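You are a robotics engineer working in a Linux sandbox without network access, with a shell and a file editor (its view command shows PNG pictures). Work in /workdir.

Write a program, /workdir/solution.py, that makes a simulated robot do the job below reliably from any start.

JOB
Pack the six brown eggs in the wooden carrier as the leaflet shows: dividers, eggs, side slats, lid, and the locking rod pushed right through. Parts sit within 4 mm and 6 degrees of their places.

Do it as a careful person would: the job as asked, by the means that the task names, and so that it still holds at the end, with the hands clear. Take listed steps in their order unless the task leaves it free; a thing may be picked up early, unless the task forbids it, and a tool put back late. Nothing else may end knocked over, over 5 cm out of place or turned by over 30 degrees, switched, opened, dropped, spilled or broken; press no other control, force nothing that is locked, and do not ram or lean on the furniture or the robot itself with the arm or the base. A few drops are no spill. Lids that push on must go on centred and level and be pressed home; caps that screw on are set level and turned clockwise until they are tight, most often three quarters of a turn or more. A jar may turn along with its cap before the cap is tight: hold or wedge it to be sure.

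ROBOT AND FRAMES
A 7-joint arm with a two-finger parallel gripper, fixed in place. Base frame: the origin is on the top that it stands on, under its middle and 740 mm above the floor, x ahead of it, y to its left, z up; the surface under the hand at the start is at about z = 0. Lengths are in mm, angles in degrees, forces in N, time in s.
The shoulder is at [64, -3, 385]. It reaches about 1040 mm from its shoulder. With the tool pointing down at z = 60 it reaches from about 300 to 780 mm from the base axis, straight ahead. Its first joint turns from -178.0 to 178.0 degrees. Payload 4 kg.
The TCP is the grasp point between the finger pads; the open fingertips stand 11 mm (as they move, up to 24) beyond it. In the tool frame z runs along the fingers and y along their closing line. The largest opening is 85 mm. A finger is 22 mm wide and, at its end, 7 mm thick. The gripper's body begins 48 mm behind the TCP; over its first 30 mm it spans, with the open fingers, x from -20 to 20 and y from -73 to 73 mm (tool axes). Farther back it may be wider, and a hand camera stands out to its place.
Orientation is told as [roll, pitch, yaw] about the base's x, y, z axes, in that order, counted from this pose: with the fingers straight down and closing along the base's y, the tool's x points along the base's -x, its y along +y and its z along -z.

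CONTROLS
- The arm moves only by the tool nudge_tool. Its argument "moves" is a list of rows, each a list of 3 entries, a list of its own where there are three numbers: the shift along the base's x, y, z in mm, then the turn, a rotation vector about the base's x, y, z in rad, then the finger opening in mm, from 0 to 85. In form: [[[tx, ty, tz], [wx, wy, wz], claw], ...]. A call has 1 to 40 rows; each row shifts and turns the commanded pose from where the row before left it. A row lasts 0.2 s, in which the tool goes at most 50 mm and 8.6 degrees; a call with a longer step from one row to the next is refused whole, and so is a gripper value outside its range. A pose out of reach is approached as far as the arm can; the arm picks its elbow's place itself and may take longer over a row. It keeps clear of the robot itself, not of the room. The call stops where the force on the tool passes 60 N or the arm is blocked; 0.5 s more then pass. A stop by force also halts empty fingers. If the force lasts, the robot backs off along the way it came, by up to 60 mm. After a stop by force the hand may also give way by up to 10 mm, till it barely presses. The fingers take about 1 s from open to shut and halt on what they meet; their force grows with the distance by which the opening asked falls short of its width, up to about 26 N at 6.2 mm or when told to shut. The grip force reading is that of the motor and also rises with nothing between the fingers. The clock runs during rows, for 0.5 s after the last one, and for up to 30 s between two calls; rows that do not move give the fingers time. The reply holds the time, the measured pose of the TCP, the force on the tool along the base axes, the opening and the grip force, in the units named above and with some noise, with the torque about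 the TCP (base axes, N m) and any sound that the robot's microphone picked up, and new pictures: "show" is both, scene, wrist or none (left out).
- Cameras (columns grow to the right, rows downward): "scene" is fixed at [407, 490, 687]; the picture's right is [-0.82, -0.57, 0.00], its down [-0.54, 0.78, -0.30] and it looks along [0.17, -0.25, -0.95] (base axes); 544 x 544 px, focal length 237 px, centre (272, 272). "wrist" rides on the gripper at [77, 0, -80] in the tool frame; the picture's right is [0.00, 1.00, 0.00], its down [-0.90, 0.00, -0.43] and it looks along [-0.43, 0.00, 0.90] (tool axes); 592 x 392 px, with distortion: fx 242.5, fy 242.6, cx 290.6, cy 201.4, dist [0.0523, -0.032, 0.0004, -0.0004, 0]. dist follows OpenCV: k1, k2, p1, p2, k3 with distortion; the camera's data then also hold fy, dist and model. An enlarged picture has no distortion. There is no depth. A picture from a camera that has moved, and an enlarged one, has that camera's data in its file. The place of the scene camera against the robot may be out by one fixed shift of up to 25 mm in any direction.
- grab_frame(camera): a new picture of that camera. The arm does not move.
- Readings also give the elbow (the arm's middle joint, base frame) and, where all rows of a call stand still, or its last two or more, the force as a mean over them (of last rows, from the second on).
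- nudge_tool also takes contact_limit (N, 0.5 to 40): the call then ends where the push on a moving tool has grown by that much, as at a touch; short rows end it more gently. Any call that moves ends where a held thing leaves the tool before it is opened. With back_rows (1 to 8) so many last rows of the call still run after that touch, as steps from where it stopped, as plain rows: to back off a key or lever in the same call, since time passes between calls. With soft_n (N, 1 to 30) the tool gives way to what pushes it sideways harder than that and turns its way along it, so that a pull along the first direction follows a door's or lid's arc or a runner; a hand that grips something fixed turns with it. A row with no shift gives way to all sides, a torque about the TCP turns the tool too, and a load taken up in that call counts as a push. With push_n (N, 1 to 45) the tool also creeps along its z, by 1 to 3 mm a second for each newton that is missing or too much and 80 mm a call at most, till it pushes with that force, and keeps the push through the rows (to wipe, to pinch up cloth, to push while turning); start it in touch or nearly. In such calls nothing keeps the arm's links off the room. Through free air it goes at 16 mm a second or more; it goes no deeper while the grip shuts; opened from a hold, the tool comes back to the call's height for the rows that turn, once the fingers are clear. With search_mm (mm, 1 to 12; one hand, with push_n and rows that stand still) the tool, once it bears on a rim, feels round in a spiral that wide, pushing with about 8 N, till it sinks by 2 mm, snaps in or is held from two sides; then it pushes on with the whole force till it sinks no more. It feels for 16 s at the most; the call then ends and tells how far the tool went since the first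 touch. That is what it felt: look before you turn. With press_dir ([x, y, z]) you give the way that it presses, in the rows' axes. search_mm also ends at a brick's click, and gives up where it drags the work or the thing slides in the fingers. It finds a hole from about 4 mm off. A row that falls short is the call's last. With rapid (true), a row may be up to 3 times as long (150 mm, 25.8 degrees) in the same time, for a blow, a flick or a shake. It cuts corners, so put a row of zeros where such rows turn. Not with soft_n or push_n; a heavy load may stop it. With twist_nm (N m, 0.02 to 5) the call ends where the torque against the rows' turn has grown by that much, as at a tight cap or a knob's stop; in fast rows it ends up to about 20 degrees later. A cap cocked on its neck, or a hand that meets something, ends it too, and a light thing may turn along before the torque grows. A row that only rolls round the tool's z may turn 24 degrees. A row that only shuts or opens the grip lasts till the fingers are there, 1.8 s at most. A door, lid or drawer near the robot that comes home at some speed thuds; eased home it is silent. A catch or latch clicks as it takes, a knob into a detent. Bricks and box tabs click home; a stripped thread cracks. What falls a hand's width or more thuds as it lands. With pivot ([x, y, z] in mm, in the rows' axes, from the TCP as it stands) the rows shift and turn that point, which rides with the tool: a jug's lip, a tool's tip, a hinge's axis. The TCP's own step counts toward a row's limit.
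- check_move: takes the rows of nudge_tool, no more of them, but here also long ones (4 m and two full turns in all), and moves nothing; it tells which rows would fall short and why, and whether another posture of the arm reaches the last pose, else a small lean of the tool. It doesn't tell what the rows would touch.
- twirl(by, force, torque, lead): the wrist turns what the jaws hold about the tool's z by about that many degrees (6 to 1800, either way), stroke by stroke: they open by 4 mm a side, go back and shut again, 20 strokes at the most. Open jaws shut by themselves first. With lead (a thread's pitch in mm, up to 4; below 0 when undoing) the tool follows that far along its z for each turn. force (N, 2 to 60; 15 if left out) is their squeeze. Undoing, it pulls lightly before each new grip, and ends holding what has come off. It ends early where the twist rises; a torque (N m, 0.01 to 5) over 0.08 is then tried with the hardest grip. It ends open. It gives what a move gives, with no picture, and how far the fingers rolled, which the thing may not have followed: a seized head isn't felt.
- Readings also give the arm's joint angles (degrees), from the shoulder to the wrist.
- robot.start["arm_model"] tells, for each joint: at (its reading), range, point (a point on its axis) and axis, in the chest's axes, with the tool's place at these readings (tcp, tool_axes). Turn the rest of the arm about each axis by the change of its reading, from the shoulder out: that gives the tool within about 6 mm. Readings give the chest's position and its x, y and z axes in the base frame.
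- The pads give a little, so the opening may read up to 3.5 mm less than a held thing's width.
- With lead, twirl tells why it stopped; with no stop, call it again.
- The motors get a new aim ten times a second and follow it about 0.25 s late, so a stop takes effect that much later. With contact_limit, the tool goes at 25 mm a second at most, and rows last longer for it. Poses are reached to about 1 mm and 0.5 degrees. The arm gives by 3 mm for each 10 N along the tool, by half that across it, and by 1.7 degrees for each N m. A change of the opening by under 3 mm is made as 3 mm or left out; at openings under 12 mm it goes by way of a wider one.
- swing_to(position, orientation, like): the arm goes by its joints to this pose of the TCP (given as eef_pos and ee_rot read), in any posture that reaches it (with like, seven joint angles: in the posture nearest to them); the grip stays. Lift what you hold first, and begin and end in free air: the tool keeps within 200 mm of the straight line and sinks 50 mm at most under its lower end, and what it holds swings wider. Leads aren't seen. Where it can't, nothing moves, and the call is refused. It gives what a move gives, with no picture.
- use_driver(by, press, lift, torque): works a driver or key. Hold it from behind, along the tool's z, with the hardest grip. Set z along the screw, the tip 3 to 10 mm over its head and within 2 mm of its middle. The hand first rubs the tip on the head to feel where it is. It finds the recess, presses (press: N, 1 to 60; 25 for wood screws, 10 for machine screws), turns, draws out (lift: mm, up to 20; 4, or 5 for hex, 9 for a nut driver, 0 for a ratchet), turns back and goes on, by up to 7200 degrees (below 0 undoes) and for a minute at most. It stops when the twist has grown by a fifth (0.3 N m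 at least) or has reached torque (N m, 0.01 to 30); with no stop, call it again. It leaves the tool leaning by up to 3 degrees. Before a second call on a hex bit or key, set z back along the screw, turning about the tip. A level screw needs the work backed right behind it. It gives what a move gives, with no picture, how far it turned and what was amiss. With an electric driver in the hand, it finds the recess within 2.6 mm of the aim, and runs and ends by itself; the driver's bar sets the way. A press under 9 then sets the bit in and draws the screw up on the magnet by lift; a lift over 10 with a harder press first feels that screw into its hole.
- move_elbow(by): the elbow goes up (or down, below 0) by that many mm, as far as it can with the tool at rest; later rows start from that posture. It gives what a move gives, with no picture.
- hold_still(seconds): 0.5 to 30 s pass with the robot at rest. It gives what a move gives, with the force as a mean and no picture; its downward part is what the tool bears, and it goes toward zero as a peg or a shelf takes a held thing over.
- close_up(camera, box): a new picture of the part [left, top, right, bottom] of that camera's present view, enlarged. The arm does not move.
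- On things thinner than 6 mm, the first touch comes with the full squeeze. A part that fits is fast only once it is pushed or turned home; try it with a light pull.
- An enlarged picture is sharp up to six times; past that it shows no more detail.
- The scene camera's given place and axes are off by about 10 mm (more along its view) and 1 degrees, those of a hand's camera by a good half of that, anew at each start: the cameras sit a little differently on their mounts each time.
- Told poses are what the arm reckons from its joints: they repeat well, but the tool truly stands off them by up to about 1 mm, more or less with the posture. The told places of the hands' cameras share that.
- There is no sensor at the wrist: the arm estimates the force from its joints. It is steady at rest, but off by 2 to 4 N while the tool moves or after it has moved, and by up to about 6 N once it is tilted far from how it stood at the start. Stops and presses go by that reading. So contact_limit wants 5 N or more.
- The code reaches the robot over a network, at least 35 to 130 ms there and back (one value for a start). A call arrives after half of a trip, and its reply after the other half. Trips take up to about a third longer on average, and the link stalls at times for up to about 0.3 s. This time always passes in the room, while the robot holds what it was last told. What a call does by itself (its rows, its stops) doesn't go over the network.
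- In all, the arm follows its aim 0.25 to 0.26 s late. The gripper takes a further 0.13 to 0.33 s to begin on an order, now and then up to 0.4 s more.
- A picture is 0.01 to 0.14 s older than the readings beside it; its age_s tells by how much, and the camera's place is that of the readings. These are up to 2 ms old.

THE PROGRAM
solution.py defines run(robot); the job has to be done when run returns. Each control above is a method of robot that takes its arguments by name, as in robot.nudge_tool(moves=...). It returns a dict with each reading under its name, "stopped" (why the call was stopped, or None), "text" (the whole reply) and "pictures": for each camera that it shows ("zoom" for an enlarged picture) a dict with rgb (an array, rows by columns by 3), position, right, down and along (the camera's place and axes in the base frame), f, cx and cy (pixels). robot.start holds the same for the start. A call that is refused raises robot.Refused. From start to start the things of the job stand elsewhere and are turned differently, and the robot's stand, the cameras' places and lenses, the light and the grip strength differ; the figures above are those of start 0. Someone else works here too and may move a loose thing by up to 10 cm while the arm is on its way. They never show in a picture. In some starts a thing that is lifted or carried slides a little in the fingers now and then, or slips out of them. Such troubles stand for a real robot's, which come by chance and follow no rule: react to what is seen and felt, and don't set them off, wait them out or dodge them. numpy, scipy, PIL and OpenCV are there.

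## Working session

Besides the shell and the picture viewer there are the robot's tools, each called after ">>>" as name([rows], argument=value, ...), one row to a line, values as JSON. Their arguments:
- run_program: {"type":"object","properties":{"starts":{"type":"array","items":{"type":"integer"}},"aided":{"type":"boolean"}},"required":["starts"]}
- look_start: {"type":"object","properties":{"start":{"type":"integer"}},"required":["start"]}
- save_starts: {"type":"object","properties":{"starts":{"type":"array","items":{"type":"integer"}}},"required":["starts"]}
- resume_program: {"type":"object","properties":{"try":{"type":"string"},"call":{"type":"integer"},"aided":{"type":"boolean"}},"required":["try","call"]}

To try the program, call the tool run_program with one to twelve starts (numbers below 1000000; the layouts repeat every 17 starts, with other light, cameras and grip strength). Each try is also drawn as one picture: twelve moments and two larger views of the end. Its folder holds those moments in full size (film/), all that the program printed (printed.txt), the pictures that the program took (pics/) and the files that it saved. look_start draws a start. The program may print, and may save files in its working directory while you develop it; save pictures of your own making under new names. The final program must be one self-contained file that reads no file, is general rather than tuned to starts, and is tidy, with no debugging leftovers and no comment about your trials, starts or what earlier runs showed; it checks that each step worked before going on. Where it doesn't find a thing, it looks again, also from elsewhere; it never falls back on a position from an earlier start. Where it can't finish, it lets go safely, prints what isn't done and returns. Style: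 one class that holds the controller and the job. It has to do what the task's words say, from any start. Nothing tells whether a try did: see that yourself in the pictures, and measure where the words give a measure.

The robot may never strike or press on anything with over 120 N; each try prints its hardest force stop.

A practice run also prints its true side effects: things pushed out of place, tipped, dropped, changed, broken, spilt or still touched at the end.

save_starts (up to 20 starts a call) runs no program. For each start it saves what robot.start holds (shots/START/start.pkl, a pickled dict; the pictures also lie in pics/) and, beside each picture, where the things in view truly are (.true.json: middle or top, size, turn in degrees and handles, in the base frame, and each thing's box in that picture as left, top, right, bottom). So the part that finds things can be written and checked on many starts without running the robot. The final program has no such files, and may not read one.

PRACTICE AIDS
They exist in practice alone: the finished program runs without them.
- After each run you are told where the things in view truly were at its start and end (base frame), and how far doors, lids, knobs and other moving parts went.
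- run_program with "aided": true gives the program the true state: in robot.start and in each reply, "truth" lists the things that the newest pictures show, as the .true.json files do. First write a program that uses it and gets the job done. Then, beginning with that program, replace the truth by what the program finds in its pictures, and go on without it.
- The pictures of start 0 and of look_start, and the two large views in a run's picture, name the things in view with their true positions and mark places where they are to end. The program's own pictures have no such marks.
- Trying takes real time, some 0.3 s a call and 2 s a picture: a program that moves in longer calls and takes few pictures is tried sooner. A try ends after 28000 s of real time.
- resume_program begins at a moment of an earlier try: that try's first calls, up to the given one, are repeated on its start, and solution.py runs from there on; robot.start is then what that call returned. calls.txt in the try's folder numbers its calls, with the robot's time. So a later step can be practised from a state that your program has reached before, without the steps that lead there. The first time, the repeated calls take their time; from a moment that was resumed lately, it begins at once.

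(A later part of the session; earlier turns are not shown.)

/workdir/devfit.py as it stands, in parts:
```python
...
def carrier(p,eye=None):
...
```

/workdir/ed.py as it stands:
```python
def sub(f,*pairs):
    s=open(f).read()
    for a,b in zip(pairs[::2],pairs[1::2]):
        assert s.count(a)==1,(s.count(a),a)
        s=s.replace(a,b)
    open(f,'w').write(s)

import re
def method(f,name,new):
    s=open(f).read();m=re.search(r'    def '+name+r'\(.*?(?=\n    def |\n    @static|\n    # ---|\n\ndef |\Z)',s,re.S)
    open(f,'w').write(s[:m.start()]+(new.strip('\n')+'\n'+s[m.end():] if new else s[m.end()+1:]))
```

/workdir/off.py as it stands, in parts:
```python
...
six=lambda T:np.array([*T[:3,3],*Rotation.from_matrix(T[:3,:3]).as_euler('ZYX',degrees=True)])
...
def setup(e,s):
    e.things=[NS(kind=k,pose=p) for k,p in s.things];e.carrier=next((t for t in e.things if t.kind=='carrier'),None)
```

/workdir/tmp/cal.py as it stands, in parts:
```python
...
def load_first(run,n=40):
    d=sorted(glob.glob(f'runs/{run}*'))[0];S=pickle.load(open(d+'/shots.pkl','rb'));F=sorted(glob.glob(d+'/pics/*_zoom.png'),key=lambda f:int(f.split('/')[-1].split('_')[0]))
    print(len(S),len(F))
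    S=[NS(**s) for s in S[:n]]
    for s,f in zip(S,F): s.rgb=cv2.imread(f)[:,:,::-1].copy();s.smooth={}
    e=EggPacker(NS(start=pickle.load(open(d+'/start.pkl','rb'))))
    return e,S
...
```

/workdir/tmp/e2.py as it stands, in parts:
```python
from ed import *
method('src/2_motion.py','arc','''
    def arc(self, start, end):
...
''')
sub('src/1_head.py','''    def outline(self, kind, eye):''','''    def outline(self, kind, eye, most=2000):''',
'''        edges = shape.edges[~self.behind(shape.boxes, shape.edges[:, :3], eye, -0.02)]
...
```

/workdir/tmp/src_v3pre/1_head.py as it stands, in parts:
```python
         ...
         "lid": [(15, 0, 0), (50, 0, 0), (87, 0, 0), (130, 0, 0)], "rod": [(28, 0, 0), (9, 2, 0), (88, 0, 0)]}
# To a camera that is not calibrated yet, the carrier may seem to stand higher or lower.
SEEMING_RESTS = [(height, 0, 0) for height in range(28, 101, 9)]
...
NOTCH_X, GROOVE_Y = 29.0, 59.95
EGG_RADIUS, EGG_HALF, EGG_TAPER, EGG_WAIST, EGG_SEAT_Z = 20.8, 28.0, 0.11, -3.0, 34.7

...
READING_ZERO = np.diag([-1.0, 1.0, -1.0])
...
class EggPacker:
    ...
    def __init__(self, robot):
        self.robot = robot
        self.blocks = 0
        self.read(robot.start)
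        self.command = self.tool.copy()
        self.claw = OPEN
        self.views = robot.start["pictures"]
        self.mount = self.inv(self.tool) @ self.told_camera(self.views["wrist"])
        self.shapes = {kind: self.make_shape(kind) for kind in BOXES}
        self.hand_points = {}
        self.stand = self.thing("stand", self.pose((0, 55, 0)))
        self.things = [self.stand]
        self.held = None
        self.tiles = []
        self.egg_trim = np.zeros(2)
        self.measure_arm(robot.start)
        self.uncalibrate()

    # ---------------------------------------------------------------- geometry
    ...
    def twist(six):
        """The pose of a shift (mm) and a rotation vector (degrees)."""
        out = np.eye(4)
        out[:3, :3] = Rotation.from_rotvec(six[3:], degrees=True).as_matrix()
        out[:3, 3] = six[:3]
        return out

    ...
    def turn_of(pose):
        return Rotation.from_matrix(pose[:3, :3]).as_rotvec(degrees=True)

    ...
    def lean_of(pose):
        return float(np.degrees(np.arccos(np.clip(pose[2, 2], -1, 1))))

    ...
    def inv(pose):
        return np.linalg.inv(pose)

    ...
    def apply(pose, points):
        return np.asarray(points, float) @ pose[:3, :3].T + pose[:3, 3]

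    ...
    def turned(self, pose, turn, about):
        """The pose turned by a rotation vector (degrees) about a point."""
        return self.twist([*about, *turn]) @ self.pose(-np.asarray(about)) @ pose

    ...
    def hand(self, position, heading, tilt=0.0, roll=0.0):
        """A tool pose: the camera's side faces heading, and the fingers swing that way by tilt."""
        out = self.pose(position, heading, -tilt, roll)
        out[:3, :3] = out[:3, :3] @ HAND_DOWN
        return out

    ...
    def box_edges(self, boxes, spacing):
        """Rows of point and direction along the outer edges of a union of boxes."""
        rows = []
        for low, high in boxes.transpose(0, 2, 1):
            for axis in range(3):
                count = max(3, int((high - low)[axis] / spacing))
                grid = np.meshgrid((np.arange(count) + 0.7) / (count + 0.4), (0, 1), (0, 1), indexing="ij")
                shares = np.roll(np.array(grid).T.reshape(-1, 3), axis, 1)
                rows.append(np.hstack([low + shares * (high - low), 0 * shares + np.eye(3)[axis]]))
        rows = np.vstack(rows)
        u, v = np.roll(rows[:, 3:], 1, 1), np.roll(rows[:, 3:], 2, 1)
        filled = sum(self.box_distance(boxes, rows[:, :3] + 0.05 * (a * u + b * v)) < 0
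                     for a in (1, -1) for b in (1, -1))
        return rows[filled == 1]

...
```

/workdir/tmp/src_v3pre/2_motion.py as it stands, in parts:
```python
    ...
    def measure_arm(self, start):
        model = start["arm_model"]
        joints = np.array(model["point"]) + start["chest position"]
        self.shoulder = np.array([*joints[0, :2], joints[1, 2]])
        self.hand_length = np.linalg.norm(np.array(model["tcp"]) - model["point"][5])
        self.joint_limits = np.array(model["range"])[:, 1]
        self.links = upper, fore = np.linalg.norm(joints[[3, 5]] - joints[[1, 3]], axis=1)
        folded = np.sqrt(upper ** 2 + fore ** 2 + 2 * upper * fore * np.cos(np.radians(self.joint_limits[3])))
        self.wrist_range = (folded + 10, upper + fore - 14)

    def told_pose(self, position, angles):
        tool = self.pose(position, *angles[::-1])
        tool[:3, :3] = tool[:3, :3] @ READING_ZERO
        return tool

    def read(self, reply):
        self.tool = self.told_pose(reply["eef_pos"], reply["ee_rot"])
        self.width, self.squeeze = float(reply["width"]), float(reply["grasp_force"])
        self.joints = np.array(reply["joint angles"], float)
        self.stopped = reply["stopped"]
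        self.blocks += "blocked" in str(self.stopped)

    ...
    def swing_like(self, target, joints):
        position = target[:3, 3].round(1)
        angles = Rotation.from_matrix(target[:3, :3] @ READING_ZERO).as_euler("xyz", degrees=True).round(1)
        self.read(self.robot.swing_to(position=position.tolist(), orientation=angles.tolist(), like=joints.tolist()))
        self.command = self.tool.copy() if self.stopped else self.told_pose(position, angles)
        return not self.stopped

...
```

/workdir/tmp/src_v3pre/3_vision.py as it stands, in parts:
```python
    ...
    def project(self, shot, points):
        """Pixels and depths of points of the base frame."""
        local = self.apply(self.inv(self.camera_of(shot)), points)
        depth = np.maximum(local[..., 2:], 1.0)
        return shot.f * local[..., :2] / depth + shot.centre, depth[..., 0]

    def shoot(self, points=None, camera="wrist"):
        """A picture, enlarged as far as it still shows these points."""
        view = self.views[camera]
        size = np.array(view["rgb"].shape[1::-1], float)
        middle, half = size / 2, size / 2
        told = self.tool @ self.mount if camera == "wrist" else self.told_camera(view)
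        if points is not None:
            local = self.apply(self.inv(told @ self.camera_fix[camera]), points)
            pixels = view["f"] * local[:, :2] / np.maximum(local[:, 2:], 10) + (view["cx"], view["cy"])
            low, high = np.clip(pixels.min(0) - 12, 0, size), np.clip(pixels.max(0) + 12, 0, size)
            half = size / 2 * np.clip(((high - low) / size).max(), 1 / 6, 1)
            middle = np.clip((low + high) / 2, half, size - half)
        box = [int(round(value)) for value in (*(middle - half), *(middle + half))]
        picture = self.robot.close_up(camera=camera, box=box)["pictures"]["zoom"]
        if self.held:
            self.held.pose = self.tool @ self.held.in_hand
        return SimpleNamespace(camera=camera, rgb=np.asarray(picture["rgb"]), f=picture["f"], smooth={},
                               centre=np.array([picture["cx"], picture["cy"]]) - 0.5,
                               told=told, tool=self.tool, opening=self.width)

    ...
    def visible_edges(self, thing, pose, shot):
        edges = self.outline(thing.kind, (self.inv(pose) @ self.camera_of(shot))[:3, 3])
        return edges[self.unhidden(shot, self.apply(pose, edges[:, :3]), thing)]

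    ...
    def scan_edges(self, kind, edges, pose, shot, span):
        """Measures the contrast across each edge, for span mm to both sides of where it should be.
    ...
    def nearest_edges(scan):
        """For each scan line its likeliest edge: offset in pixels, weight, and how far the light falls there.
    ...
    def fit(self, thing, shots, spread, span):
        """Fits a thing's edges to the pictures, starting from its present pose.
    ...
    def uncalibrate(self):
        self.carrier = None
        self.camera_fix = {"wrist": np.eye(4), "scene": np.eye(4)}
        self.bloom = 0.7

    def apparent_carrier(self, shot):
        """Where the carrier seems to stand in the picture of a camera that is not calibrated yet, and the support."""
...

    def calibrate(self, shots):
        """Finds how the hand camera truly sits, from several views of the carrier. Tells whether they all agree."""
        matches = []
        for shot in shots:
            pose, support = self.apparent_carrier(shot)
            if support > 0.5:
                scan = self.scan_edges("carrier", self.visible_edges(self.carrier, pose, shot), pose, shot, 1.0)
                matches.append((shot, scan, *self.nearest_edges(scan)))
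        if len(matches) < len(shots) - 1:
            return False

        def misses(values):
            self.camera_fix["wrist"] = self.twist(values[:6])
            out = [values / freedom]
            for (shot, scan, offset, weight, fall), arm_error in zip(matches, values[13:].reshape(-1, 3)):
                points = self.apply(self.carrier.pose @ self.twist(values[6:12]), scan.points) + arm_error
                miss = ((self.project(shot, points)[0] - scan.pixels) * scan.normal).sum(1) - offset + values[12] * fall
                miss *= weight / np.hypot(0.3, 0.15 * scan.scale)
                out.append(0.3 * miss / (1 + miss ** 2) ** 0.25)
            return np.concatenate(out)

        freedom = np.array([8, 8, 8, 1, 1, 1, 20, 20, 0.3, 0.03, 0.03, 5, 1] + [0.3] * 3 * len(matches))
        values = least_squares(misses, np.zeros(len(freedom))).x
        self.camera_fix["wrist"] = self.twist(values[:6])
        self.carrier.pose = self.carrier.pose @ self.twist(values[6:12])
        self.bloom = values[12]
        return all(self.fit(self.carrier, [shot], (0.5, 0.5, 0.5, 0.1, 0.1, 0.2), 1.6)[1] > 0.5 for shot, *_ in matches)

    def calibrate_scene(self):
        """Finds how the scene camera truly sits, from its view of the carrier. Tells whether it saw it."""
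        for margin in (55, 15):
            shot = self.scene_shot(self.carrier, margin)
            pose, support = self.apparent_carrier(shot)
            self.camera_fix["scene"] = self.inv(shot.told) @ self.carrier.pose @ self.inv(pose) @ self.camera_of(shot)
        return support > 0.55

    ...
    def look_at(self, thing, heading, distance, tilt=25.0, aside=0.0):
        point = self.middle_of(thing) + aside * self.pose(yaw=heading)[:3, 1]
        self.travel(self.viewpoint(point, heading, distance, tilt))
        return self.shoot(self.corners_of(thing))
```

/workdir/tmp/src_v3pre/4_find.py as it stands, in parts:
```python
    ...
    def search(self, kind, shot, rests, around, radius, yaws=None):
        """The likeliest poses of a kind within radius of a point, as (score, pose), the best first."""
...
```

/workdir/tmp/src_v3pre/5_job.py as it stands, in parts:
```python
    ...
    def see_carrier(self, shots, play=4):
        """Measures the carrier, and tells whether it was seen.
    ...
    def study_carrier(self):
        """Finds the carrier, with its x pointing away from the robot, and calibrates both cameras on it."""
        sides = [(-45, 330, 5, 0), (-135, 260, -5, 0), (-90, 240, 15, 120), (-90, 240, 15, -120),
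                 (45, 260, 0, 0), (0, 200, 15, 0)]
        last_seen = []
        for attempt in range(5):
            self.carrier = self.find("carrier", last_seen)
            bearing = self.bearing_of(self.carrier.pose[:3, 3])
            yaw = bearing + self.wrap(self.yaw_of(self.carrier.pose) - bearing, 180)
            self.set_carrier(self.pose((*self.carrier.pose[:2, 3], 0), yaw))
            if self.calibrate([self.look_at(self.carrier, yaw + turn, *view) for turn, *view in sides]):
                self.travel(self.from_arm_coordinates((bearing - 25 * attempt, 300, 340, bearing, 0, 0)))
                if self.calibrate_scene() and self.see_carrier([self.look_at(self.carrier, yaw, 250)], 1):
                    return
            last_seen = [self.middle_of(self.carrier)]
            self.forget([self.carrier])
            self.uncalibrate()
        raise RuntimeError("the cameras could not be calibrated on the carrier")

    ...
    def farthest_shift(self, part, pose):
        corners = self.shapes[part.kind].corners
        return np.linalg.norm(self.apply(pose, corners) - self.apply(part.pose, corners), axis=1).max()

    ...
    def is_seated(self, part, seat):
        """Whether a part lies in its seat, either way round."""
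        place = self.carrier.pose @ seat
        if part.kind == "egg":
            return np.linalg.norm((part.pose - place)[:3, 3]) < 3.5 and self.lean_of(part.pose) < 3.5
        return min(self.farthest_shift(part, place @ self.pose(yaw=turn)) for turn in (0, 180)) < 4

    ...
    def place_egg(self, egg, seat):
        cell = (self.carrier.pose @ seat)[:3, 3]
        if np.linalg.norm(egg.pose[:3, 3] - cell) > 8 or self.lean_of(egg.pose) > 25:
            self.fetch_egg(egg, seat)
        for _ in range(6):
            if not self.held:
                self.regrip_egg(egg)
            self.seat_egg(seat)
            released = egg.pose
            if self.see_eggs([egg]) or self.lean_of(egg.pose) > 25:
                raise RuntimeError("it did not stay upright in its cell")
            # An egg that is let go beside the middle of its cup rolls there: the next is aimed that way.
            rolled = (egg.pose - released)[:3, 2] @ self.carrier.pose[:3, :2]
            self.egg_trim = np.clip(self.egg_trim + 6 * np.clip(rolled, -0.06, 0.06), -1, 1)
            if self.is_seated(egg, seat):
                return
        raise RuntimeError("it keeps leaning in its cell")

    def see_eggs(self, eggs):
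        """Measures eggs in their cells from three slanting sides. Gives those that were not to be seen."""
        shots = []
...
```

```bash
cd /workdir; cat > tmp/e1.py <<'EOF'
import sys; sys.path.insert(0,'.')
from ed import *
sub('src/1_head.py',
'''        self.blocks = 0
        self.read(robot.start)
''','''        self.blocks = 0
        self.measure_arm(robot.start)
        self.uncalibrate()
        self.read(robot.start)
''',
'''        self.egg_trim = np.zeros(2)
        self.measure_arm(robot.start)
        self.uncalibrate()
''','''        self.egg_trim = np.zeros(2)
        self.egg_lean = 3.5
''')
sub('src/2_motion.py',
'''        self.joint_limits = np.array(model["range"])[:, 1]
''','''        self.joint_limits = np.array(model["range"])[:, 1]
        self.joint_model = list(zip(joints, np.array(model["axis"], float), model["at"]))
''',
'''    def read(self, reply):
        self.tool = self.told_pose(reply["eef_pos"], reply["ee_rot"])
        self.width, self.squeeze = float(reply["width"]), float(reply["grasp_force"])
        self.joints = np.array(reply["joint angles"], float)
''','''    def joint_motions(self, joints):
        """For each joint at these readings, the shift and turn that one degree more of it gives to the hand."""
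        arm, rows = np.eye(4), []
        for (point, axis, zero), angle in zip(self.joint_model, joints):
            direction = arm[:3, :3] @ axis
            rows.append([*np.radians(np.cross(self.apply(arm, point), direction)), *direction])
            arm = arm @ self.turned(np.eye(4), axis * (angle - zero), point)
        return np.array(rows)

    def arm_error(self, joints):
        """The change that leads from the tool's told pose to its true one, at these joint readings."""
        return self.twist(self.joint_fix @ self.joint_motions(joints))

    def read(self, reply):
        self.joints = np.array(reply["joint angles"], float)
        self.arm_fix = self.arm_error(self.joints)
        self.tool = self.arm_fix @ self.told_pose(reply["eef_pos"], reply["ee_rot"])
        self.width, self.squeeze = float(reply["width"]), float(reply["grasp_force"])
''',
'''            rows = []
            for pose in poses[first:first + 40]:
                # The robot rounds each row, so the rest is carried on to the next.
                shift = (pose[:3, 3] - self.command[:3, 3]).round(1)
                turn = np.radians(self.turn_of(pose @ self.inv(self.command))).round(3)
                rows.append([shift.tolist(), turn.tolist(), float(self.claw)])
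                self.command = self.pose(shift) @ self.turned(self.command, np.degrees(turn), self.command[:3, 3])
            self.read(self.robot.nudge_tool(moves=rows, **options))
''','''            rows, (aim, *way) = [], self.inv(self.arm_fix) @ [self.command, *poses[first:first + 40]]
            for pose in way:
                # The robot rounds each row, so the rest is carried on to the next.
                shift = (pose[:3, 3] - aim[:3, 3]).round(1)
                turn = np.radians(self.turn_of(pose @ self.inv(aim))).round(3)
                rows.append([shift.tolist(), turn.tolist(), float(self.claw)])
                aim = self.pose(shift) @ self.turned(aim, np.degrees(turn), aim[:3, 3])
            self.read(self.robot.nudge_tool(moves=rows, **options))
            self.command = self.arm_fix @ aim
''',
'''        position = target[:3, 3].round(1)
        angles = Rotation.from_matrix(target[:3, :3] @ READING_ZERO).as_euler("xyz", degrees=True).round(1)
''','''        aim = self.inv(self.arm_error(joints)) @ target
        position = aim[:3, 3].round(1)
        angles = Rotation.from_matrix(aim[:3, :3] @ READING_ZERO).as_euler("xyz", degrees=True).round(1)
''',
'''else self.told_pose(position, angles)''','''else self.arm_fix @ self.told_pose(position, angles)''')
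sub('src/3_vision.py',
'''told=told, tool=self.tool, opening=self.width)''','''told=told, tool=self.tool, joints=self.joints, opening=self.width)''',
'''        self.bloom = 0.7

''','''        self.joint_fix = np.zeros(7)
        self.bloom = 0.7

''')
method('src/3_vision.py','calibrate','''
    def calibrate(self, shots):
        """Finds how the hand camera truly sits and how far each joint's reading is out, from views of the carrier.

        Tells whether the views all agree.
        """
        matches = []
        for shot in shots:
            pose, support = self.apparent_carrier(shot)
            if support > 0.5:
                scan = self.scan_edges("carrier", self.visible_edges(self.carrier, pose, shot), pose, shot, 1.0)
                matches.append((shot, shot.told, self.joint_motions(shot.joints), scan, *self.nearest_edges(scan)))
        if len(matches) < 0.7 * len(shots):
            return False

        def misses(values):
            """Adopts the values, and gives how far they and the edges are from where they are expected."""
            mount, carrier, (self.bloom,), self.joint_fix, slips = np.split(values, (6, 12, 13, 20))
            self.camera_fix["wrist"], self.carrier.pose = self.twist(mount), found @ self.twist(carrier)
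            out = [values / freedom]
            out[0][13:20] /= (1 + out[0][13:20] ** 2) ** 0.25
            for (shot, told, motions, scan, offset, weight, fall), slip in zip(matches, slips.reshape(-1, 3)):
                shot.told = self.twist(self.joint_fix @ motions) @ told
                pixels = self.project(shot, self.apply(self.carrier.pose, scan.points) + slip)[0]
                miss = ((pixels - scan.pixels) * scan.normal).sum(1) - offset + self.bloom * fall
                miss *= weight / np.hypot(0.3, 0.15 * scan.scale)
                out.append(0.3 * miss / (1 + miss ** 2) ** 0.25)
            return np.concatenate(out)

        found = self.carrier.pose
        freedom = np.array([8, 8, 8, 1, 1, 1, 20, 20, 0.3, 0.03, 0.03, 5, 1] + [0.06] * 7 + [0.3] * 3 * len(matches))
        misses(least_squares(misses, np.zeros(len(freedom)), x_scale=freedom, ftol=1e-6).x)
        return all(self.fit(self.carrier, [shot], (0.5, 0.5, 0.5, 0.1, 0.1, 0.2), 1.6)[1] > 0.5 for shot, *_ in matches)
''')
EOF
python3 tmp/e1.py; cat > tmp/cal6.py <<'EOF'
import sys,re; sys.path.insert(0,'tmp')
from cal import *
for run in sys.argv[1:]:
  for ids in ([10,11,12,13,14,15],[10,11,12,13,14,15,18,20,38,41],[10,11,12,13,14,15,18,20,38,41,32,26],[10,11,12,13,14,15,18,20,23,26,29,32,35,38,41]):
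    e,S=load_first(run,99); d=glob.glob(f'runs/{run}*')[0]
    Q={int(l.split()[0][1:]):eval(re.search(r' q(\[[^\]]*\])',l).group(1)) for l in open(d+'/printed.txt') if l.startswith(' #')}
    for s in S: s.joints=np.array(Q[max(k for k in Q if k<=s.call)],float)
    setup(e,S[10])
    for t in e.things: t.seat=None
    t=time.time(); ok=e.calibrate([S[i] for i in ids]); print(run,len(ids),ok,round(time.time()-t),six(e.camera_fix['wrist']),six(e.carrier.pose),e.joint_fix,round(e.bloom,2))
EOF
python3 tmp/cal6.py 035_start120 035_start121
```

```text
43 43
035_start120 6 True 4 [-2.39  1.96 -4.84  0.31  0.16 -0.33] [450.44  45.84  -0.03  51.19   0.01  -0.01] [ 0.    0.02 -0.11  0.02  0.03  0.38 -0.  ] 0.73
43 43
035_start120 10 True 7 [-2.4   1.97 -4.6   0.23  0.17 -0.34] [450.69  46.5    0.03  51.39   0.01  -0.01] [-0.    0.02 -0.2  -0.04  0.06  0.42 -0.  ] 0.69
43 43
035_start120 12 True 9 [-2.36  2.04 -4.63  0.24  0.16 -0.33] [450.59  46.54   0.04  51.39   0.01  -0.02] [-0.    0.02 -0.21 -0.04  0.07  0.42  0.  ] 0.72
43 43
035_start120 15 True 11 [-2.3   2.02 -4.65  0.2   0.16 -0.34] [450.62  46.83   0.04  51.47   0.01  -0.01] [-0.    0.04 -0.24 -0.05  0.07  0.43 -0.  ] 0.72
43 43
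035_start121 6 True 4 [-5.29  3.49 -5.08 -0.57  0.53  0.22] [503.68  99.48  -0.03  40.12   0.01  -0.01] [-0.   -0.02  0.02 -0.01  0.02 -0.03  0.  ] 0.61
43 43
035_start121 10 True 7 [-5.14  3.41 -4.77 -0.61  0.53  0.23] [503.57  99.3   -0.1   40.13   0.01  -0.  ] [-0.   -0.05  0.03 -0.    0.   -0.    0.  ] 0.57
43 43
035_start121 12 True 9 [-5.15  3.47 -4.77 -0.62  0.53  0.24] [503.49  99.38  -0.11  40.15   0.01  -0.  ] [-0.   -0.05  0.02  0.   -0.   -0.    0.  ] 0.58
43 43
035_start121 15 True 11 [-5.12  3.48 -4.68 -0.62  0.53  0.24] [503.58  99.38  -0.15  40.15   0.01  -0.  ] [-0.   -0.06  0.02 -0.   -0.   -0.    0.  ] 0.57
```

```bash
cd /workdir; cat > tmp/e2.py <<'EOF'
import sys; sys.path.insert(0,'.')
from ed import *
sub('src/5_job.py',
'''        sides = [(-45, 330, 5, 0), (-135, 260, -5, 0), (-90, 240, 15, 120), (-90, 240, 15, -120),
                 (45, 260, 0, 0), (0, 200, 15, 0)]
''','''        sides = [(-45, 330, 5, 0), (-135, 260, -5, 0), (-160, 260, -5, 0), (-90, 240, 15, 120), (-90, 250, 20, 0),
                 (-90, 240, 15, -120), (0, 350, 10, 0), (45, 260, 0, 0), (0, 250, 25, 0), (0, 200, 15, 0)]
''',
'''                if self.calibrate_scene() and self.see_carrier([self.look_at(self.carrier, yaw, 250)], 1):
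                    return
''','''                measured = self.carrier.pose
                seen = self.calibrate_scene() and self.see_carrier([self.look_at(self.carrier, yaw, 250)], 1)
                if seen and self.farthest_shift(self.carrier, measured) < 4:
                    return
''',
'''self.lean_of(part.pose) < 3.5''','''self.lean_of(part.pose) < self.egg_lean''',
'''            if self.is_seated(egg, seat):
                return
        raise RuntimeError("it keeps leaning in its cell")
''','''            if self.is_seated(egg, seat):
                return
            # Each new grip is a risk to the egg, so the margin that is asked for shrinks.
            self.egg_lean = min(self.egg_lean + 0.1, MOST_LEAN)
        raise RuntimeError("it keeps leaning in its cell")
''')
sub('src/1_head.py','''EGG_RADIUS, EGG_HALF, EGG_TAPER, EGG_WAIST, EGG_SEAT_Z = 20.8, 28.0, 0.11, -3.0, 34.7''','''EGG_RADIUS, EGG_HALF, EGG_TAPER, EGG_SEAT_Z, MOST_LEAN = 20.8, 28.0, 0.11, 34.7, 6.0''')
EOF
python3 tmp/e2.py; grep -n EGG_WAIST src/*.py; ./fl2.sh 034_start125 440 470 . 170 | cut -c1-170 | head -70
```

```text
 #440 swing p[472.7,39.2,225.8] r[0.1,-5.1,66.4] F[1.6,-0.5,0.2] w45.1 g0.1 
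 fit carrier [137] see_carrier sup 0.7 d[-0.0 -0.1 -0.0 0.0 0.0 -0.0] -> [486.1 68.7 -0.0 46.4 0.0 -0.0] 
 fit egg [134,136,138,139] see_eggs sup 0.8 d[-0.1 0.2 -1.2 0.0 -1.1 -1.0] -> [546.6 90.9 33.5 46.5 -1.1 -1.1] 
RESULT egg [-0.1 0.2 -1.1 0.1 -1.1 -1.1] call 443
FIND egg 0
 #444 nudge p[472.9,39.2,225.9] r[0.1,-5.1,66.5] F[1.7,-0.5,0.2] w56.3 g0.1 
 #445 swing p[579.7,57.5,215.1] r[0.1,3.5,116.2] F[0.4,-1.7,1.3] w56.3 g0.0 
 #446 swing p[698.6,114.5,206.5] r[0.1,10.3,154.6] F[2.8,-0.6,1.2] w56.3 g0.1 
 #447 swing p[780.4,194.0,200.0] r[0.0,15.0,-177.9] F[1.9,0.2,-0.2] w56.3 g0.0 
 #448 swing p[818.6,257.6,198.1] r[0.0,18.1,-161.5] F[2.5,-0.2,-0.4] w56.3 g0.1 
 fit egg [140] approach sup 0.9 ev 0.5 d[0.0 0.5 -0.0 0. 0. -0. ] -> [831.0 262.0 36.4 18.7 0.5 -0.0] 
 #450 nudge p[818.6,257.5,117.2] r[0.0,18.1,-161.6] F[2.1,-0.6,0.1] w56.3 g0.1 
 fit egg [141] approach sup 0.9 ev 0.5 d[0.0 -0.2 -0.1 -0. 0. -0. ] -> [831.2 261.8 36.3 18.7 0.5 -0.0] 
 #452 nudge p[820.7,258.8,90.0] r[0.0,18.1,-161.5] F[1.6,0.2,1.6] w56.3 g0.0 
 #453 nudge p[820.7,258.8,90.3] r[0.0,18.1,-161.5] F[1.5,-0.4,0.6] w56.3 g0.0 
 #454 nudge p[821.1,257.8,89.5] r[0.0,18.1,-161.5] F[1.4,1.6,0.7] w56.3 g0.0 
 #455 nudge p[821.5,258.9,90.2] r[0.0,18.1,-161.5] F[1.1,-0.2,-0.6] w56.3 g0.0 
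 settle 4 [[0.6,0.3,0.3]]
 #456 nudge p[827.8,259.8,68.8] r[0.0,18.1,-161.5] F[2.2,0.7,0.5] w56.3 g0.1 
 #457 nudge p[827.4,260.9,68.7] r[0.0,18.1,-161.5] F[1.9,0.2,0.0] w56.3 g0.0 
 #458 nudge p[827.4,260.9,69.0] r[0.0,18.1,-161.5] F[1.5,0.6,0.1] w56.3 g0.0 
 #459 nudge p[827.7,260.0,68.7] r[0.0,18.1,-161.5] F[2.4,0.9,-0.3] w56.3 g0.0 
 #460 nudge p[827.6,261.2,69.5] r[0.0,18.1,-161.5] F[-0.2,0.7,-0.3] w56.3 g0.1 
 #461 nudge p[827.8,260.0,69.0] r[0.0,18.1,-161.5] F[0.7,1.2,-0.4] w56.3 g0.0 
 #462 nudge p[827.4,260.8,69.3] r[0.0,18.1,-161.5] F[1.0,0.6,-1.3] w56.3 g0.0 
 settle 6 [[-0.0,0.2,0.4]]
 #463 nudge p[827.4,260.6,69.1] r[0.0,18.1,-161.5] F[1.1,1.0,-1.3] w36.1 g7.9 
 #464 nudge p[827.4,260.6,69.0] r[0.0,18.1,-161.6] F[1.1,1.0,-1.3] w35.6 g12.3 
 #465 nudge p[827.1,261.0,135.2] r[0.0,18.1,-161.6] F[2.4,0.7,0.5] w28.8 g0.0 stopped in row 11: the held thing left the tool
Trouble with the egg: the arm did not get to [827. 261. 135.] (stopped in row 11: the held thing left the tool
 #466 nudge p[827.1,261.0,135.0] r[0.0,18.1,-161.6] F[2.3,0.7,0.4] w38.7 g0.0 {'heard': 'thud'}
 #467 nudge p[815.2,256.8,172.9] r[0.0,18.1,-161.6] F[0.8,-0.1,0.5] w38.7 g0.0 
 #468 nudge p[815.7,256.9,194.8] r[0.0,18.1,-161.6] F[1.0,0.3,0.2] w38.7 g0.1 
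 #469 swing p[772.0,189.5,203.4] r[0.1,19.3,-157.1] F[1.0,1.6,-0.4] w38.7 g0.0 
 #470 swing p[704.4,121.4,211.9] r[0.1,20.8,-151.2] F[1.7,1.0,-0.2] w38.7 g0.0 
```

```bash
cd /workdir; cat > tmp/slips.py <<'EOF'
import glob,re
for d in sorted(glob.glob('runs/0[123][0-9]_*')):
    if int(d[5:8])<12: continue
    try: L=open(d+'/printed.txt').read().split('\n')
    except Exception: continue
    C=[l for l in L if l.startswith(' #')]
    for i,l in enumerate(C):
        if 'left the tool' in l:
            g=lambda l:(re.search(r'p\[([^\]]*)\]',l).group(1),re.search(r' w(\S+) g(\S+)',l).groups())
            j=i-1
            while j>0 and float(g(C[j-1])[1][1])>5: j-=1
            t=lambda l:float(re.search(r' t(\S+)',l).group(1))
            if 30<float(g(C[i-1])[1][0])<45: print(d[5:],l.split()[0],'grip',g(C[j])[0],g(C[i-1])[1],'before',g(C[i-1])[0],'at',g(l)[0],re.search(r'row \d+|$',l).group(0),'dt',round(t(l)-t(C[j]),1))
    for l in L:
        if l.startswith('Trouble with the egg') and not C: print(d[5:],l[:120])
EOF
python3 tmp/slips.py; cat exp_roll.py | head -40
```

```text
012_start10 #553 grip 848.4, 159.2, 68.2 ('35.6', '29.5') before 842.9, 157.8, 195.4 at 506.4, 91.8, 195.0 row 15 dt 8.2
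016_start20 #548 grip 789.1, 180.6, 67.1 ('35.6', '31.5') before 781.7, 178.9, 195.1 at 766.9, 174.7, 194.3  dt 4.9
019_start13 #263 grip 726.7, 122.4, 66.4 ('35.2', '22.6') before 726.7, 122.4, 66.4 at 727.3, 122.7, 84.7 row 3 dt 1.1
019_start13 #315 grip 726.8, 123.0, 66.4 ('38.0', '0.1') before 726.8, 123.0, 66.4 at 727.0, 122.5, 66.3 row 3 dt 1.9
019_start20 #324 grip 528.3, 65.8, 65.9 ('35.6', '25.4') before 528.3, 65.8, 65.9 at 528.5, 64.9, 74.9 row 4 dt 1.1
019_start20 #386 grip 528.7, 64.1, 66.0 ('37.9', '0.1') before 528.7, 64.1, 66.0 at 528.7, 64.0, 66.2 row 3 dt 2.4
019_start20 #514 grip 836.5, 235.1, 66.9 ('35.6', '18.6') before 836.6, 235.1, 67.5 at 836.7, 235.3, 114.6 row 7 dt 3.6
019_start20 #718 grip 520.6, 147.4, 65.6 ('34.9', '30.8') before 520.6, 147.4, 65.6 at 520.3, 148.1, 73.2 row 3 dt 0.9
025_start42 #348 grip 748.5, 152.9, 66.9 ('36.0', '18.3') before 748.6, 153.0, 135.0 at 510.7, -16.4, 134.6 row 27 dt 8.6
026_start20 #487 grip 838.0, 235.6, 70.1 ('32.1', '15.0') before 837.8, 235.6, 134.6 at 715.6, 174.4, 135.6 row 12 dt 7.4
029_start114 Trouble with the egg: it is no longer where it was.
029_start114 Trouble with the egg: the arm did not get to [473. -12. 135.] (stopped in row 33: the arm was blocked (hand on something
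029_start114 Trouble with the egg: the arm did not get to [482. -45. 135.] (stopped in row 23: the held thing left the tool; the comm
034_start125 #465 grip 827.4, 260.6, 69.1 ('35.6', '12.3') before 827.4, 260.6, 69.0 at 827.1, 261.0, 135.2 row 11 dt 4.8

def run(robot):
    s = EggPacker(robot); s.move(s.overhead(s.command, SWING_Z))
    s.travel(s.from_arm_coordinates((15, 560, 330, 15, 15, 0)))
    eggs = lambda: np.array([t["centre"] for t in robot.nudge_tool(moves=[[[0,0,0],[0,0,0],s.claw]], show="both")["truth"] if t["name"] == "brown egg"] + [[9999] * 3])
    E = eggs()[:-1]; E = E[np.argsort(np.hypot(E[:, 0] - 64, E[:, 1]))]
    far = E[np.argmax(np.linalg.norm(E - E[0], axis=1) * (np.linalg.norm(E - E[0], axis=1) < 155))]; u = (E[0] - far) / np.linalg.norm(E[0] - far); E = E[np.argsort(-E @ u)]
    rng = np.random.default_rng(int(E[0, 0]))
    for k, (p, (d, h, v)) in enumerate(zip(E, [(70, 75, 0), (50, 21, 30), (30, 21, 30), (20, 78, 40), (70, 21, 30), (60, 78, 40)])):
        before = eggs()
        if np.linalg.norm(before - p, axis=1).min() > 3: continue
        egg = s.thing("egg", s.pose(p)); b = s.bearing_of(p)
        tilt = next(t for t in range(0, 45, 2) if s.reachable(s.raised(s.egg_grasp(egg, b, t), 70))); g = s.egg_grasp(egg, b, tilt)
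        s.grip(56); s.travel(s.raised(g, 40)); s.move(g, 8); s.grip(28.5); s.move(s.raised(g, h - 9), 8)
        d += rng.uniform(-20, 20) * (k > 1)
        s.move(s.pose(u * (d - v * 0.2)) @ s.command, 8); a = s.command.copy()
        ok = s.width > 31
        r = robot.nudge_tool(moves=[[list(u * v * 0.2), [0, 0, 0], 28.5 if i < 1 else 60] for i in range(5)] + [[[0, 0, 30], [0, 0, 0], 60]] * 2); s.read(r); s.command = s.tool.copy(); s.claw = 60
        s.travel(s.from_arm_coordinates((15, 560, 330, 15, 15, 0))); robot.hold_still(seconds=6); after = eggs()
        new = [q for q in after if np.linalg.norm(before - q, axis=1).min() > 4]; at = p + u * (d + v * 0.5)
        print("ROLL", k, h, v, ok, [(int(np.linalg.norm((q - at)[:2])), int(q[2])) for q in new])
    print(" \n" * 1500)
```

```bash
cd /workdir; grep -h ROLL runs/017_*/printed.txt | sort -k3,3n -k2,2n; for r in 025_start42 026_start20; do echo $r; grep -E "TRUTH brown|Trouble|Stopped|packed|STAND" runs/$r/printed.txt | grep -A5 "left the tool" | cut -c1-120 | head -8; done; grep -A40 " #465 " runs/034_start125/printed.txt | grep -E "TRUTH"
```

```text
ROLL 1 21 30 True [(33, 19)]
ROLL 1 21 30 True [(37, 19), (34, 19)]
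ROLL 1 21 30 True [(37, 19)]
ROLL 1 21 30 True [(38, 20)]
ROLL 1 21 30 True [(53, 19)]
ROLL 1 21 30 True []
ROLL 2 21 30 True [(150, 20)]
ROLL 2 21 30 True [(35, 32)]
ROLL 2 21 30 True [(48, 34)]
ROLL 2 21 30 True [(56, 27)]
ROLL 2 21 30 True [(61, 20)]
ROLL 2 21 30 True []
ROLL 4 21 30 True [(118, 33)]
ROLL 4 21 30 True [(16, 35)]
ROLL 4 21 30 True [(33, 33), (54, 33)]
ROLL 4 21 30 True [(36, 34), (69, 33)]
ROLL 4 21 30 True [(56, 33)]
ROLL 4 21 30 True [(567, -721)]
ROLL 0 75 0 True [(21, 19)]
ROLL 0 75 0 True [(45, 19)]
ROLL 0 75 0 True [(46, 19)]
ROLL 0 75 0 True [(48, 19)]
ROLL 0 75 0 True [(52, 19)]
ROLL 0 75 0 True []
ROLL 3 78 40 True [(34, 33)]
ROLL 3 78 40 True [(48, 31)]
ROLL 3 78 40 True [(56, 33)]
ROLL 3 78 40 True [(723, -721)]
ROLL 3 78 40 True [(81, 19), (55, 34)]
ROLL 3 78 40 True [(81, 32)]
ROLL 5 78 40 True [(16, 34)]
ROLL 5 78 40 True [(18, 33), (111, 33)]
ROLL 5 78 40 True [(22, 35)]
ROLL 5 78 40 True [(41, 33), (20, 34)]
ROLL 5 78 40 True [(51, 31)]
ROLL 5 78 40 True [(83, 19)]
025_start42
Trouble with the egg: the arm did not get to [511. -16. 135.] (stopped in row 27: the held thing left the tool; the comm
   TRUTH brown egg [507, -77, 19] -124.0 97
   TRUTH brown egg [457, 106, 75] 51.0 1
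   TRUTH brown egg [457, 107, 35] 51.0 1
   TRUTH brown egg [564, 7, 104] 56.0 1
   TRUTH brown egg [533, 76, 75] 57.0 2
026_start20
Trouble with the egg: the arm did not get to [670. 151. 135.] (stopped in row 12: the held thing left the tool; the comm
   TRUTH brown egg [812, 224, 33] 156.0 101
STAND_EGG call 525
   TRUTH brown egg [655, 124, 90] 177.0 92
   TRUTH brown egg [816, 226, 33] 123.0 105
   TRUTH brown egg [791, 286, 35] 138.0 47
   TRUTH brown egg [873, -120, -721] 140.0 101
```

View /workdir/runs/034_start125/film.png

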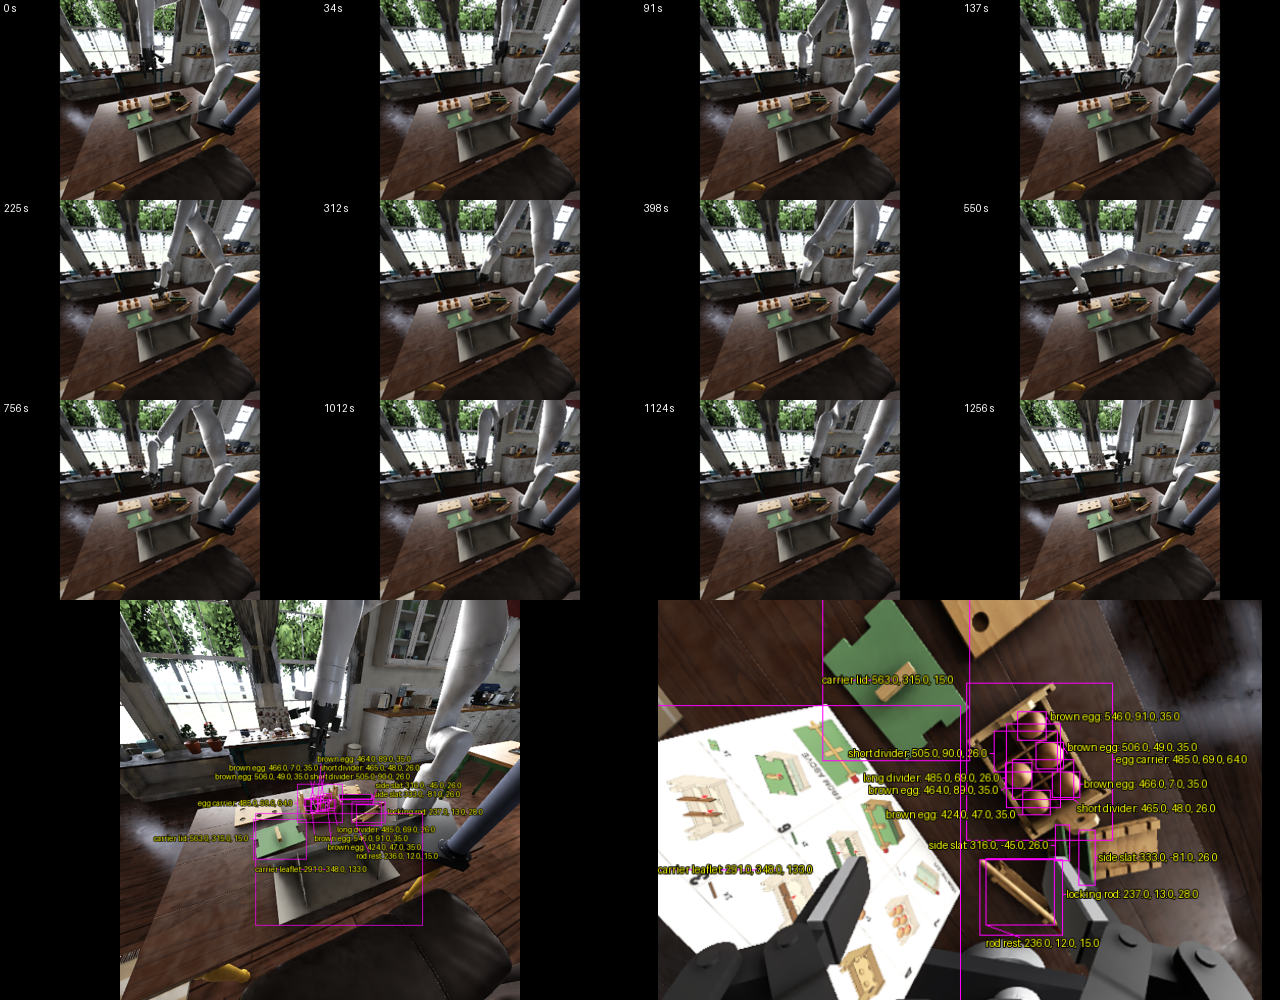

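```bash
cd /workdir; cat > tmp/grips.py <<'EOF'
import glob,re,sys
for d in sum([sorted(glob.glob(f'runs/{r}_*')) for r in sys.argv[1:]],[]):
    L=open(d+'/printed.txt').read().split('\n')[:1500]
    out=[];cur=[];other=[]
    for l in L:
        if l.startswith(' #'):
            w,g=map(float,re.search(r' w(\S+) g(\S+)',l).groups())
            if 30<w<42 and g>3: cur.append((w,g))
            elif cur: out.append(cur);cur=[]
            if w<8 and g>3: other.append(g)
    print(d[5:],'plate',other[:1],other[5:6],' | '.join(f'{c[0][0]}/{c[0][1]:.0f}>{c[1][0]}/{c[1][1]:.0f}>{c[-1][0]}/{c[-1][1]:.0f}' for c in out[:7] if len(c)>1))
EOF
python3 tmp/grips.py 034 025 026 019
```

```text
034_start114 plate [37.1] [37.1] 36.0/20>36.0/19>36.0/19 | 36.0/19>36.0/19>36.0/19 | 36.3/20>36.3/19>36.3/19 | 36.3/20>36.3/19>36.3/19 | 36.0/19>36.0/20>36.0/19 | 36.0/20>36.0/19>35.3/30
034_start120 plate [40.8] [40.1] 37.3/25>37.3/26>37.3/25 | 36.1/17>35.6/33>35.6/33 | 36.1/21>36.1/21>36.1/21 | 37.3/24>37.3/24>37.3/24 | 36.1/19>36.1/20>33.6/23 | 35.6/20>35.6/20>35.6/20 | 35.6/17>35.2/33>35.2/32
034_start121 plate [39.2] [38.9] 36.0/20>36.0/20>36.0/20 | 36.0/21>36.0/21>36.0/20 | 36.0/19>36.0/20>36.0/19 | 36.0/19>36.0/19>36.0/19 | 34.9/16>34.9/24>34.9/24 | 35.1/16>35.1/26>35.1/26 | 34.9/12>34.9/28>34.4/27
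034_start122 plate [30.4] [30.2] 36.4/14>36.4/21>36.4/21 | 36.4/13>36.0/20>36.0/20 | 36.4/13>36.4/26>36.4/26 | 36.4/13>36.0/21>36.0/21 | 36.0/13>36.0/19>35.6/19 | 35.6/11>35.6/19>35.6/19 | 36.0/12>36.0/20>36.0/20
034_start123 plate [34.4] [34.1] 36.9/16>36.3/28>36.3/28 | 36.3/16>36.3/28>36.3/23 | 36.9/17>36.3/29>36.3/28 | 36.3/16>36.0/22>36.0/22 | 36.0/14>35.7/21>35.1/20 | 36.0/14>36.0/22>35.7/21 | 36.0/12>36.0/21>35.7/21
034_start124 plate [24.7] [24.2] 36.0/15>36.0/27>36.0/27 | 35.7/16>35.7/27>35.7/27 | 36.4/16>36.4/27>36.4/26 | 36.7/16>36.7/27>36.4/27 | 36.7/17>36.7/27>36.7/27 | 36.4/17>36.4/16>36.0/17 | 35.7/16>35.7/27>35.7/27
034_start125 plate [18.1] [18.0] 36.7/10>36.7/20>36.7/20 | 36.3/8>36.1/16>36.1/15 | 36.7/10>36.7/19>36.7/19 | 36.7/10>36.7/20>36.7/19 | 36.3/9>36.1/16>36.1/16 | 36.3/9>36.3/16>36.1/16 | 36.1/8>35.6/12>35.6/12
034_start126 plate [24.7] [23.9] 35.7/13>35.7/26>35.7/26 | 35.4/10>34.7/26>34.7/25 | 36.4/13>36.0/27>36.0/27 | 36.0/13>35.7/26>35.7/26 | 36.0/13>36.0/27>36.0/26 | 36.0/13>35.7/27>35.7/27 | 35.7/13>35.4/26>35.4/26
025_start102 plate [21.4] [21.7] 36.6/12>36.3/20>36.3/18 | 36.3/10>35.9/18>35.9/19 | 36.3/12>36.3/19>36.3/19 | 35.9/10>35.9/19>35.9/18 | 35.5/9>35.5/14>35.5/15 | 35.1/8>35.1/14>34.8/24
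025_start107 plate [24.7] [24.8] 36.3/16>36.3/26>35.9/26 | 36.3/16>36.3/26>35.9/26 | 36.3/17>36.3/27>36.3/27 | 36.3/16>36.3/27>36.3/27 | 35.9/16>35.9/26>35.9/26 | 35.7/13>35.7/26>35.3/26
025_start17 plate [36.3] [36.2] 
025_start42 plate [36.3] [36.3] 35.5/15>35.2/30>35.2/29 | 35.2/15>34.8/30>34.8/29 | 36.0/19>36.0/19>36.0/18 | 36.0/18>36.0/18>36.0/18 | 36.4/19>36.4/19>36.4/19 | 35.5/18>35.5/19>35.5/19 | 40.8/22>40.8/22>40.4/21
026_start10 plate [26.9] [26.8] 36.0/17>36.0/18>36.0/18 | 35.6/17>35.2/30>30.8/24 | 34.5/11>34.1/23>34.1/23 | 36.4/18>36.4/18>36.4/18 | 36.4/17>36.4/18>36.0/29 | 36.4/21>36.4/21>36.4/18 | 35.6/17>35.6/17>35.6/17
026_start17 plate [36.3] [36.7] 36.7/26>36.7/26>36.7/26 | 36.0/20>36.0/21>36.0/21 | 36.5/24>36.5/24>36.5/24 | 36.0/22>36.0/23>36.0/22 | 35.5/20>35.5/20>35.5/20 | 34.8/15>34.3/30>34.3/30 | 40.3/22>40.3/22>40.3/23
026_start20 plate [37.4] [37.3] 36.4/19>36.4/19>34.9/15 | 35.6/15>35.6/30>35.6/25 | 36.4/20>36.4/20>36.4/20 | 36.0/15>35.6/30>35.6/31 | 35.6/13>35.1/25>35.1/25 | 34.0/8>33.6/21>32.1/15 | 40.0/15>39.6/30>39.6/30
026_start43 plate [17.7] [17.6] 36.0/12>36.0/20>35.5/20 | 35.5/9>35.2/20>35.2/20 | 36.5/12>36.5/20>36.5/20 | 36.0/10>35.5/20>35.5/20 | 36.8/12>36.8/20>36.8/20 | 36.0/12>36.0/20>36.0/20 | 36.0/12>36.0/20>36.0/20
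019_start10 plate [27.3] [27.8] 36.8/8>36.8/18>36.4/29 | 36.8/8>36.4/18>36.4/29 | 37.6/12>37.6/23>37.2/23 | 36.0/4>35.6/16>35.2/30 | 36.8/7>36.8/18>36.4/29 | 37.2/9>36.8/19>36.8/30 | 36.4/4>36.0/16>35.6/29
019_start13 plate [36.7] [35.9] 36.0/5>35.6/16>35.6/24 | 35.2/12>34.8/22>34.8/23 | 35.6/5>35.6/17>35.2/24 | 36.8/7>36.4/18>36.4/30 | 36.4/5>36.0/17>35.6/30 | 36.8/7>36.8/21>36.4/20
019_start17 plate [35.7] [36.4] 37.2/14>37.2/24>37.2/24 | 36.7/10>36.5/22>36.5/21 | 37.2/12>37.2/24>37.2/24 | 36.5/9>36.5/22>36.5/22 | 37.2/12>36.7/23>36.7/24 | 36.7/12>36.7/22>36.7/22 | 36.7/9>36.5/21>36.5/21
019_start20 plate [37.2] [37.6] 37.2/8>36.8/22>36.8/22 | 36.8/6>36.4/21>36.4/20 | 37.2/11>37.2/22>37.2/22 | 35.6/4>35.6/17>35.1/30 | 36.8/10>36.4/22>36.4/21 | 37.2/8>36.8/22>36.8/21
019_start41 plate [16.3] [16.8] 36.7/4>36.7/11>36.4/19 | 36.0/8>35.5/15>35.5/15 | 35.2/8>35.2/12>35.2/12 | 37.6/4>37.2/11>36.7/18 | 36.4/9>36.0/16>36.0/16 | 37.2/5>36.7/11>36.7/19 | 36.0/9>36.0/15>36.0/15
019_start6 plate [34.3] [34.3] 36.8/5>36.8/16>36.5/28 | 36.8/7>36.5/17>35.5/22 | 37.2/8>36.8/20>36.8/19 | 36.8/5>36.5/16>36.0/28 | 36.8/5>36.8/16>36.5/28 | 36.5/6>36.0/16>36.0/23 | 36.8/5>36.5/16>36.0/29
```

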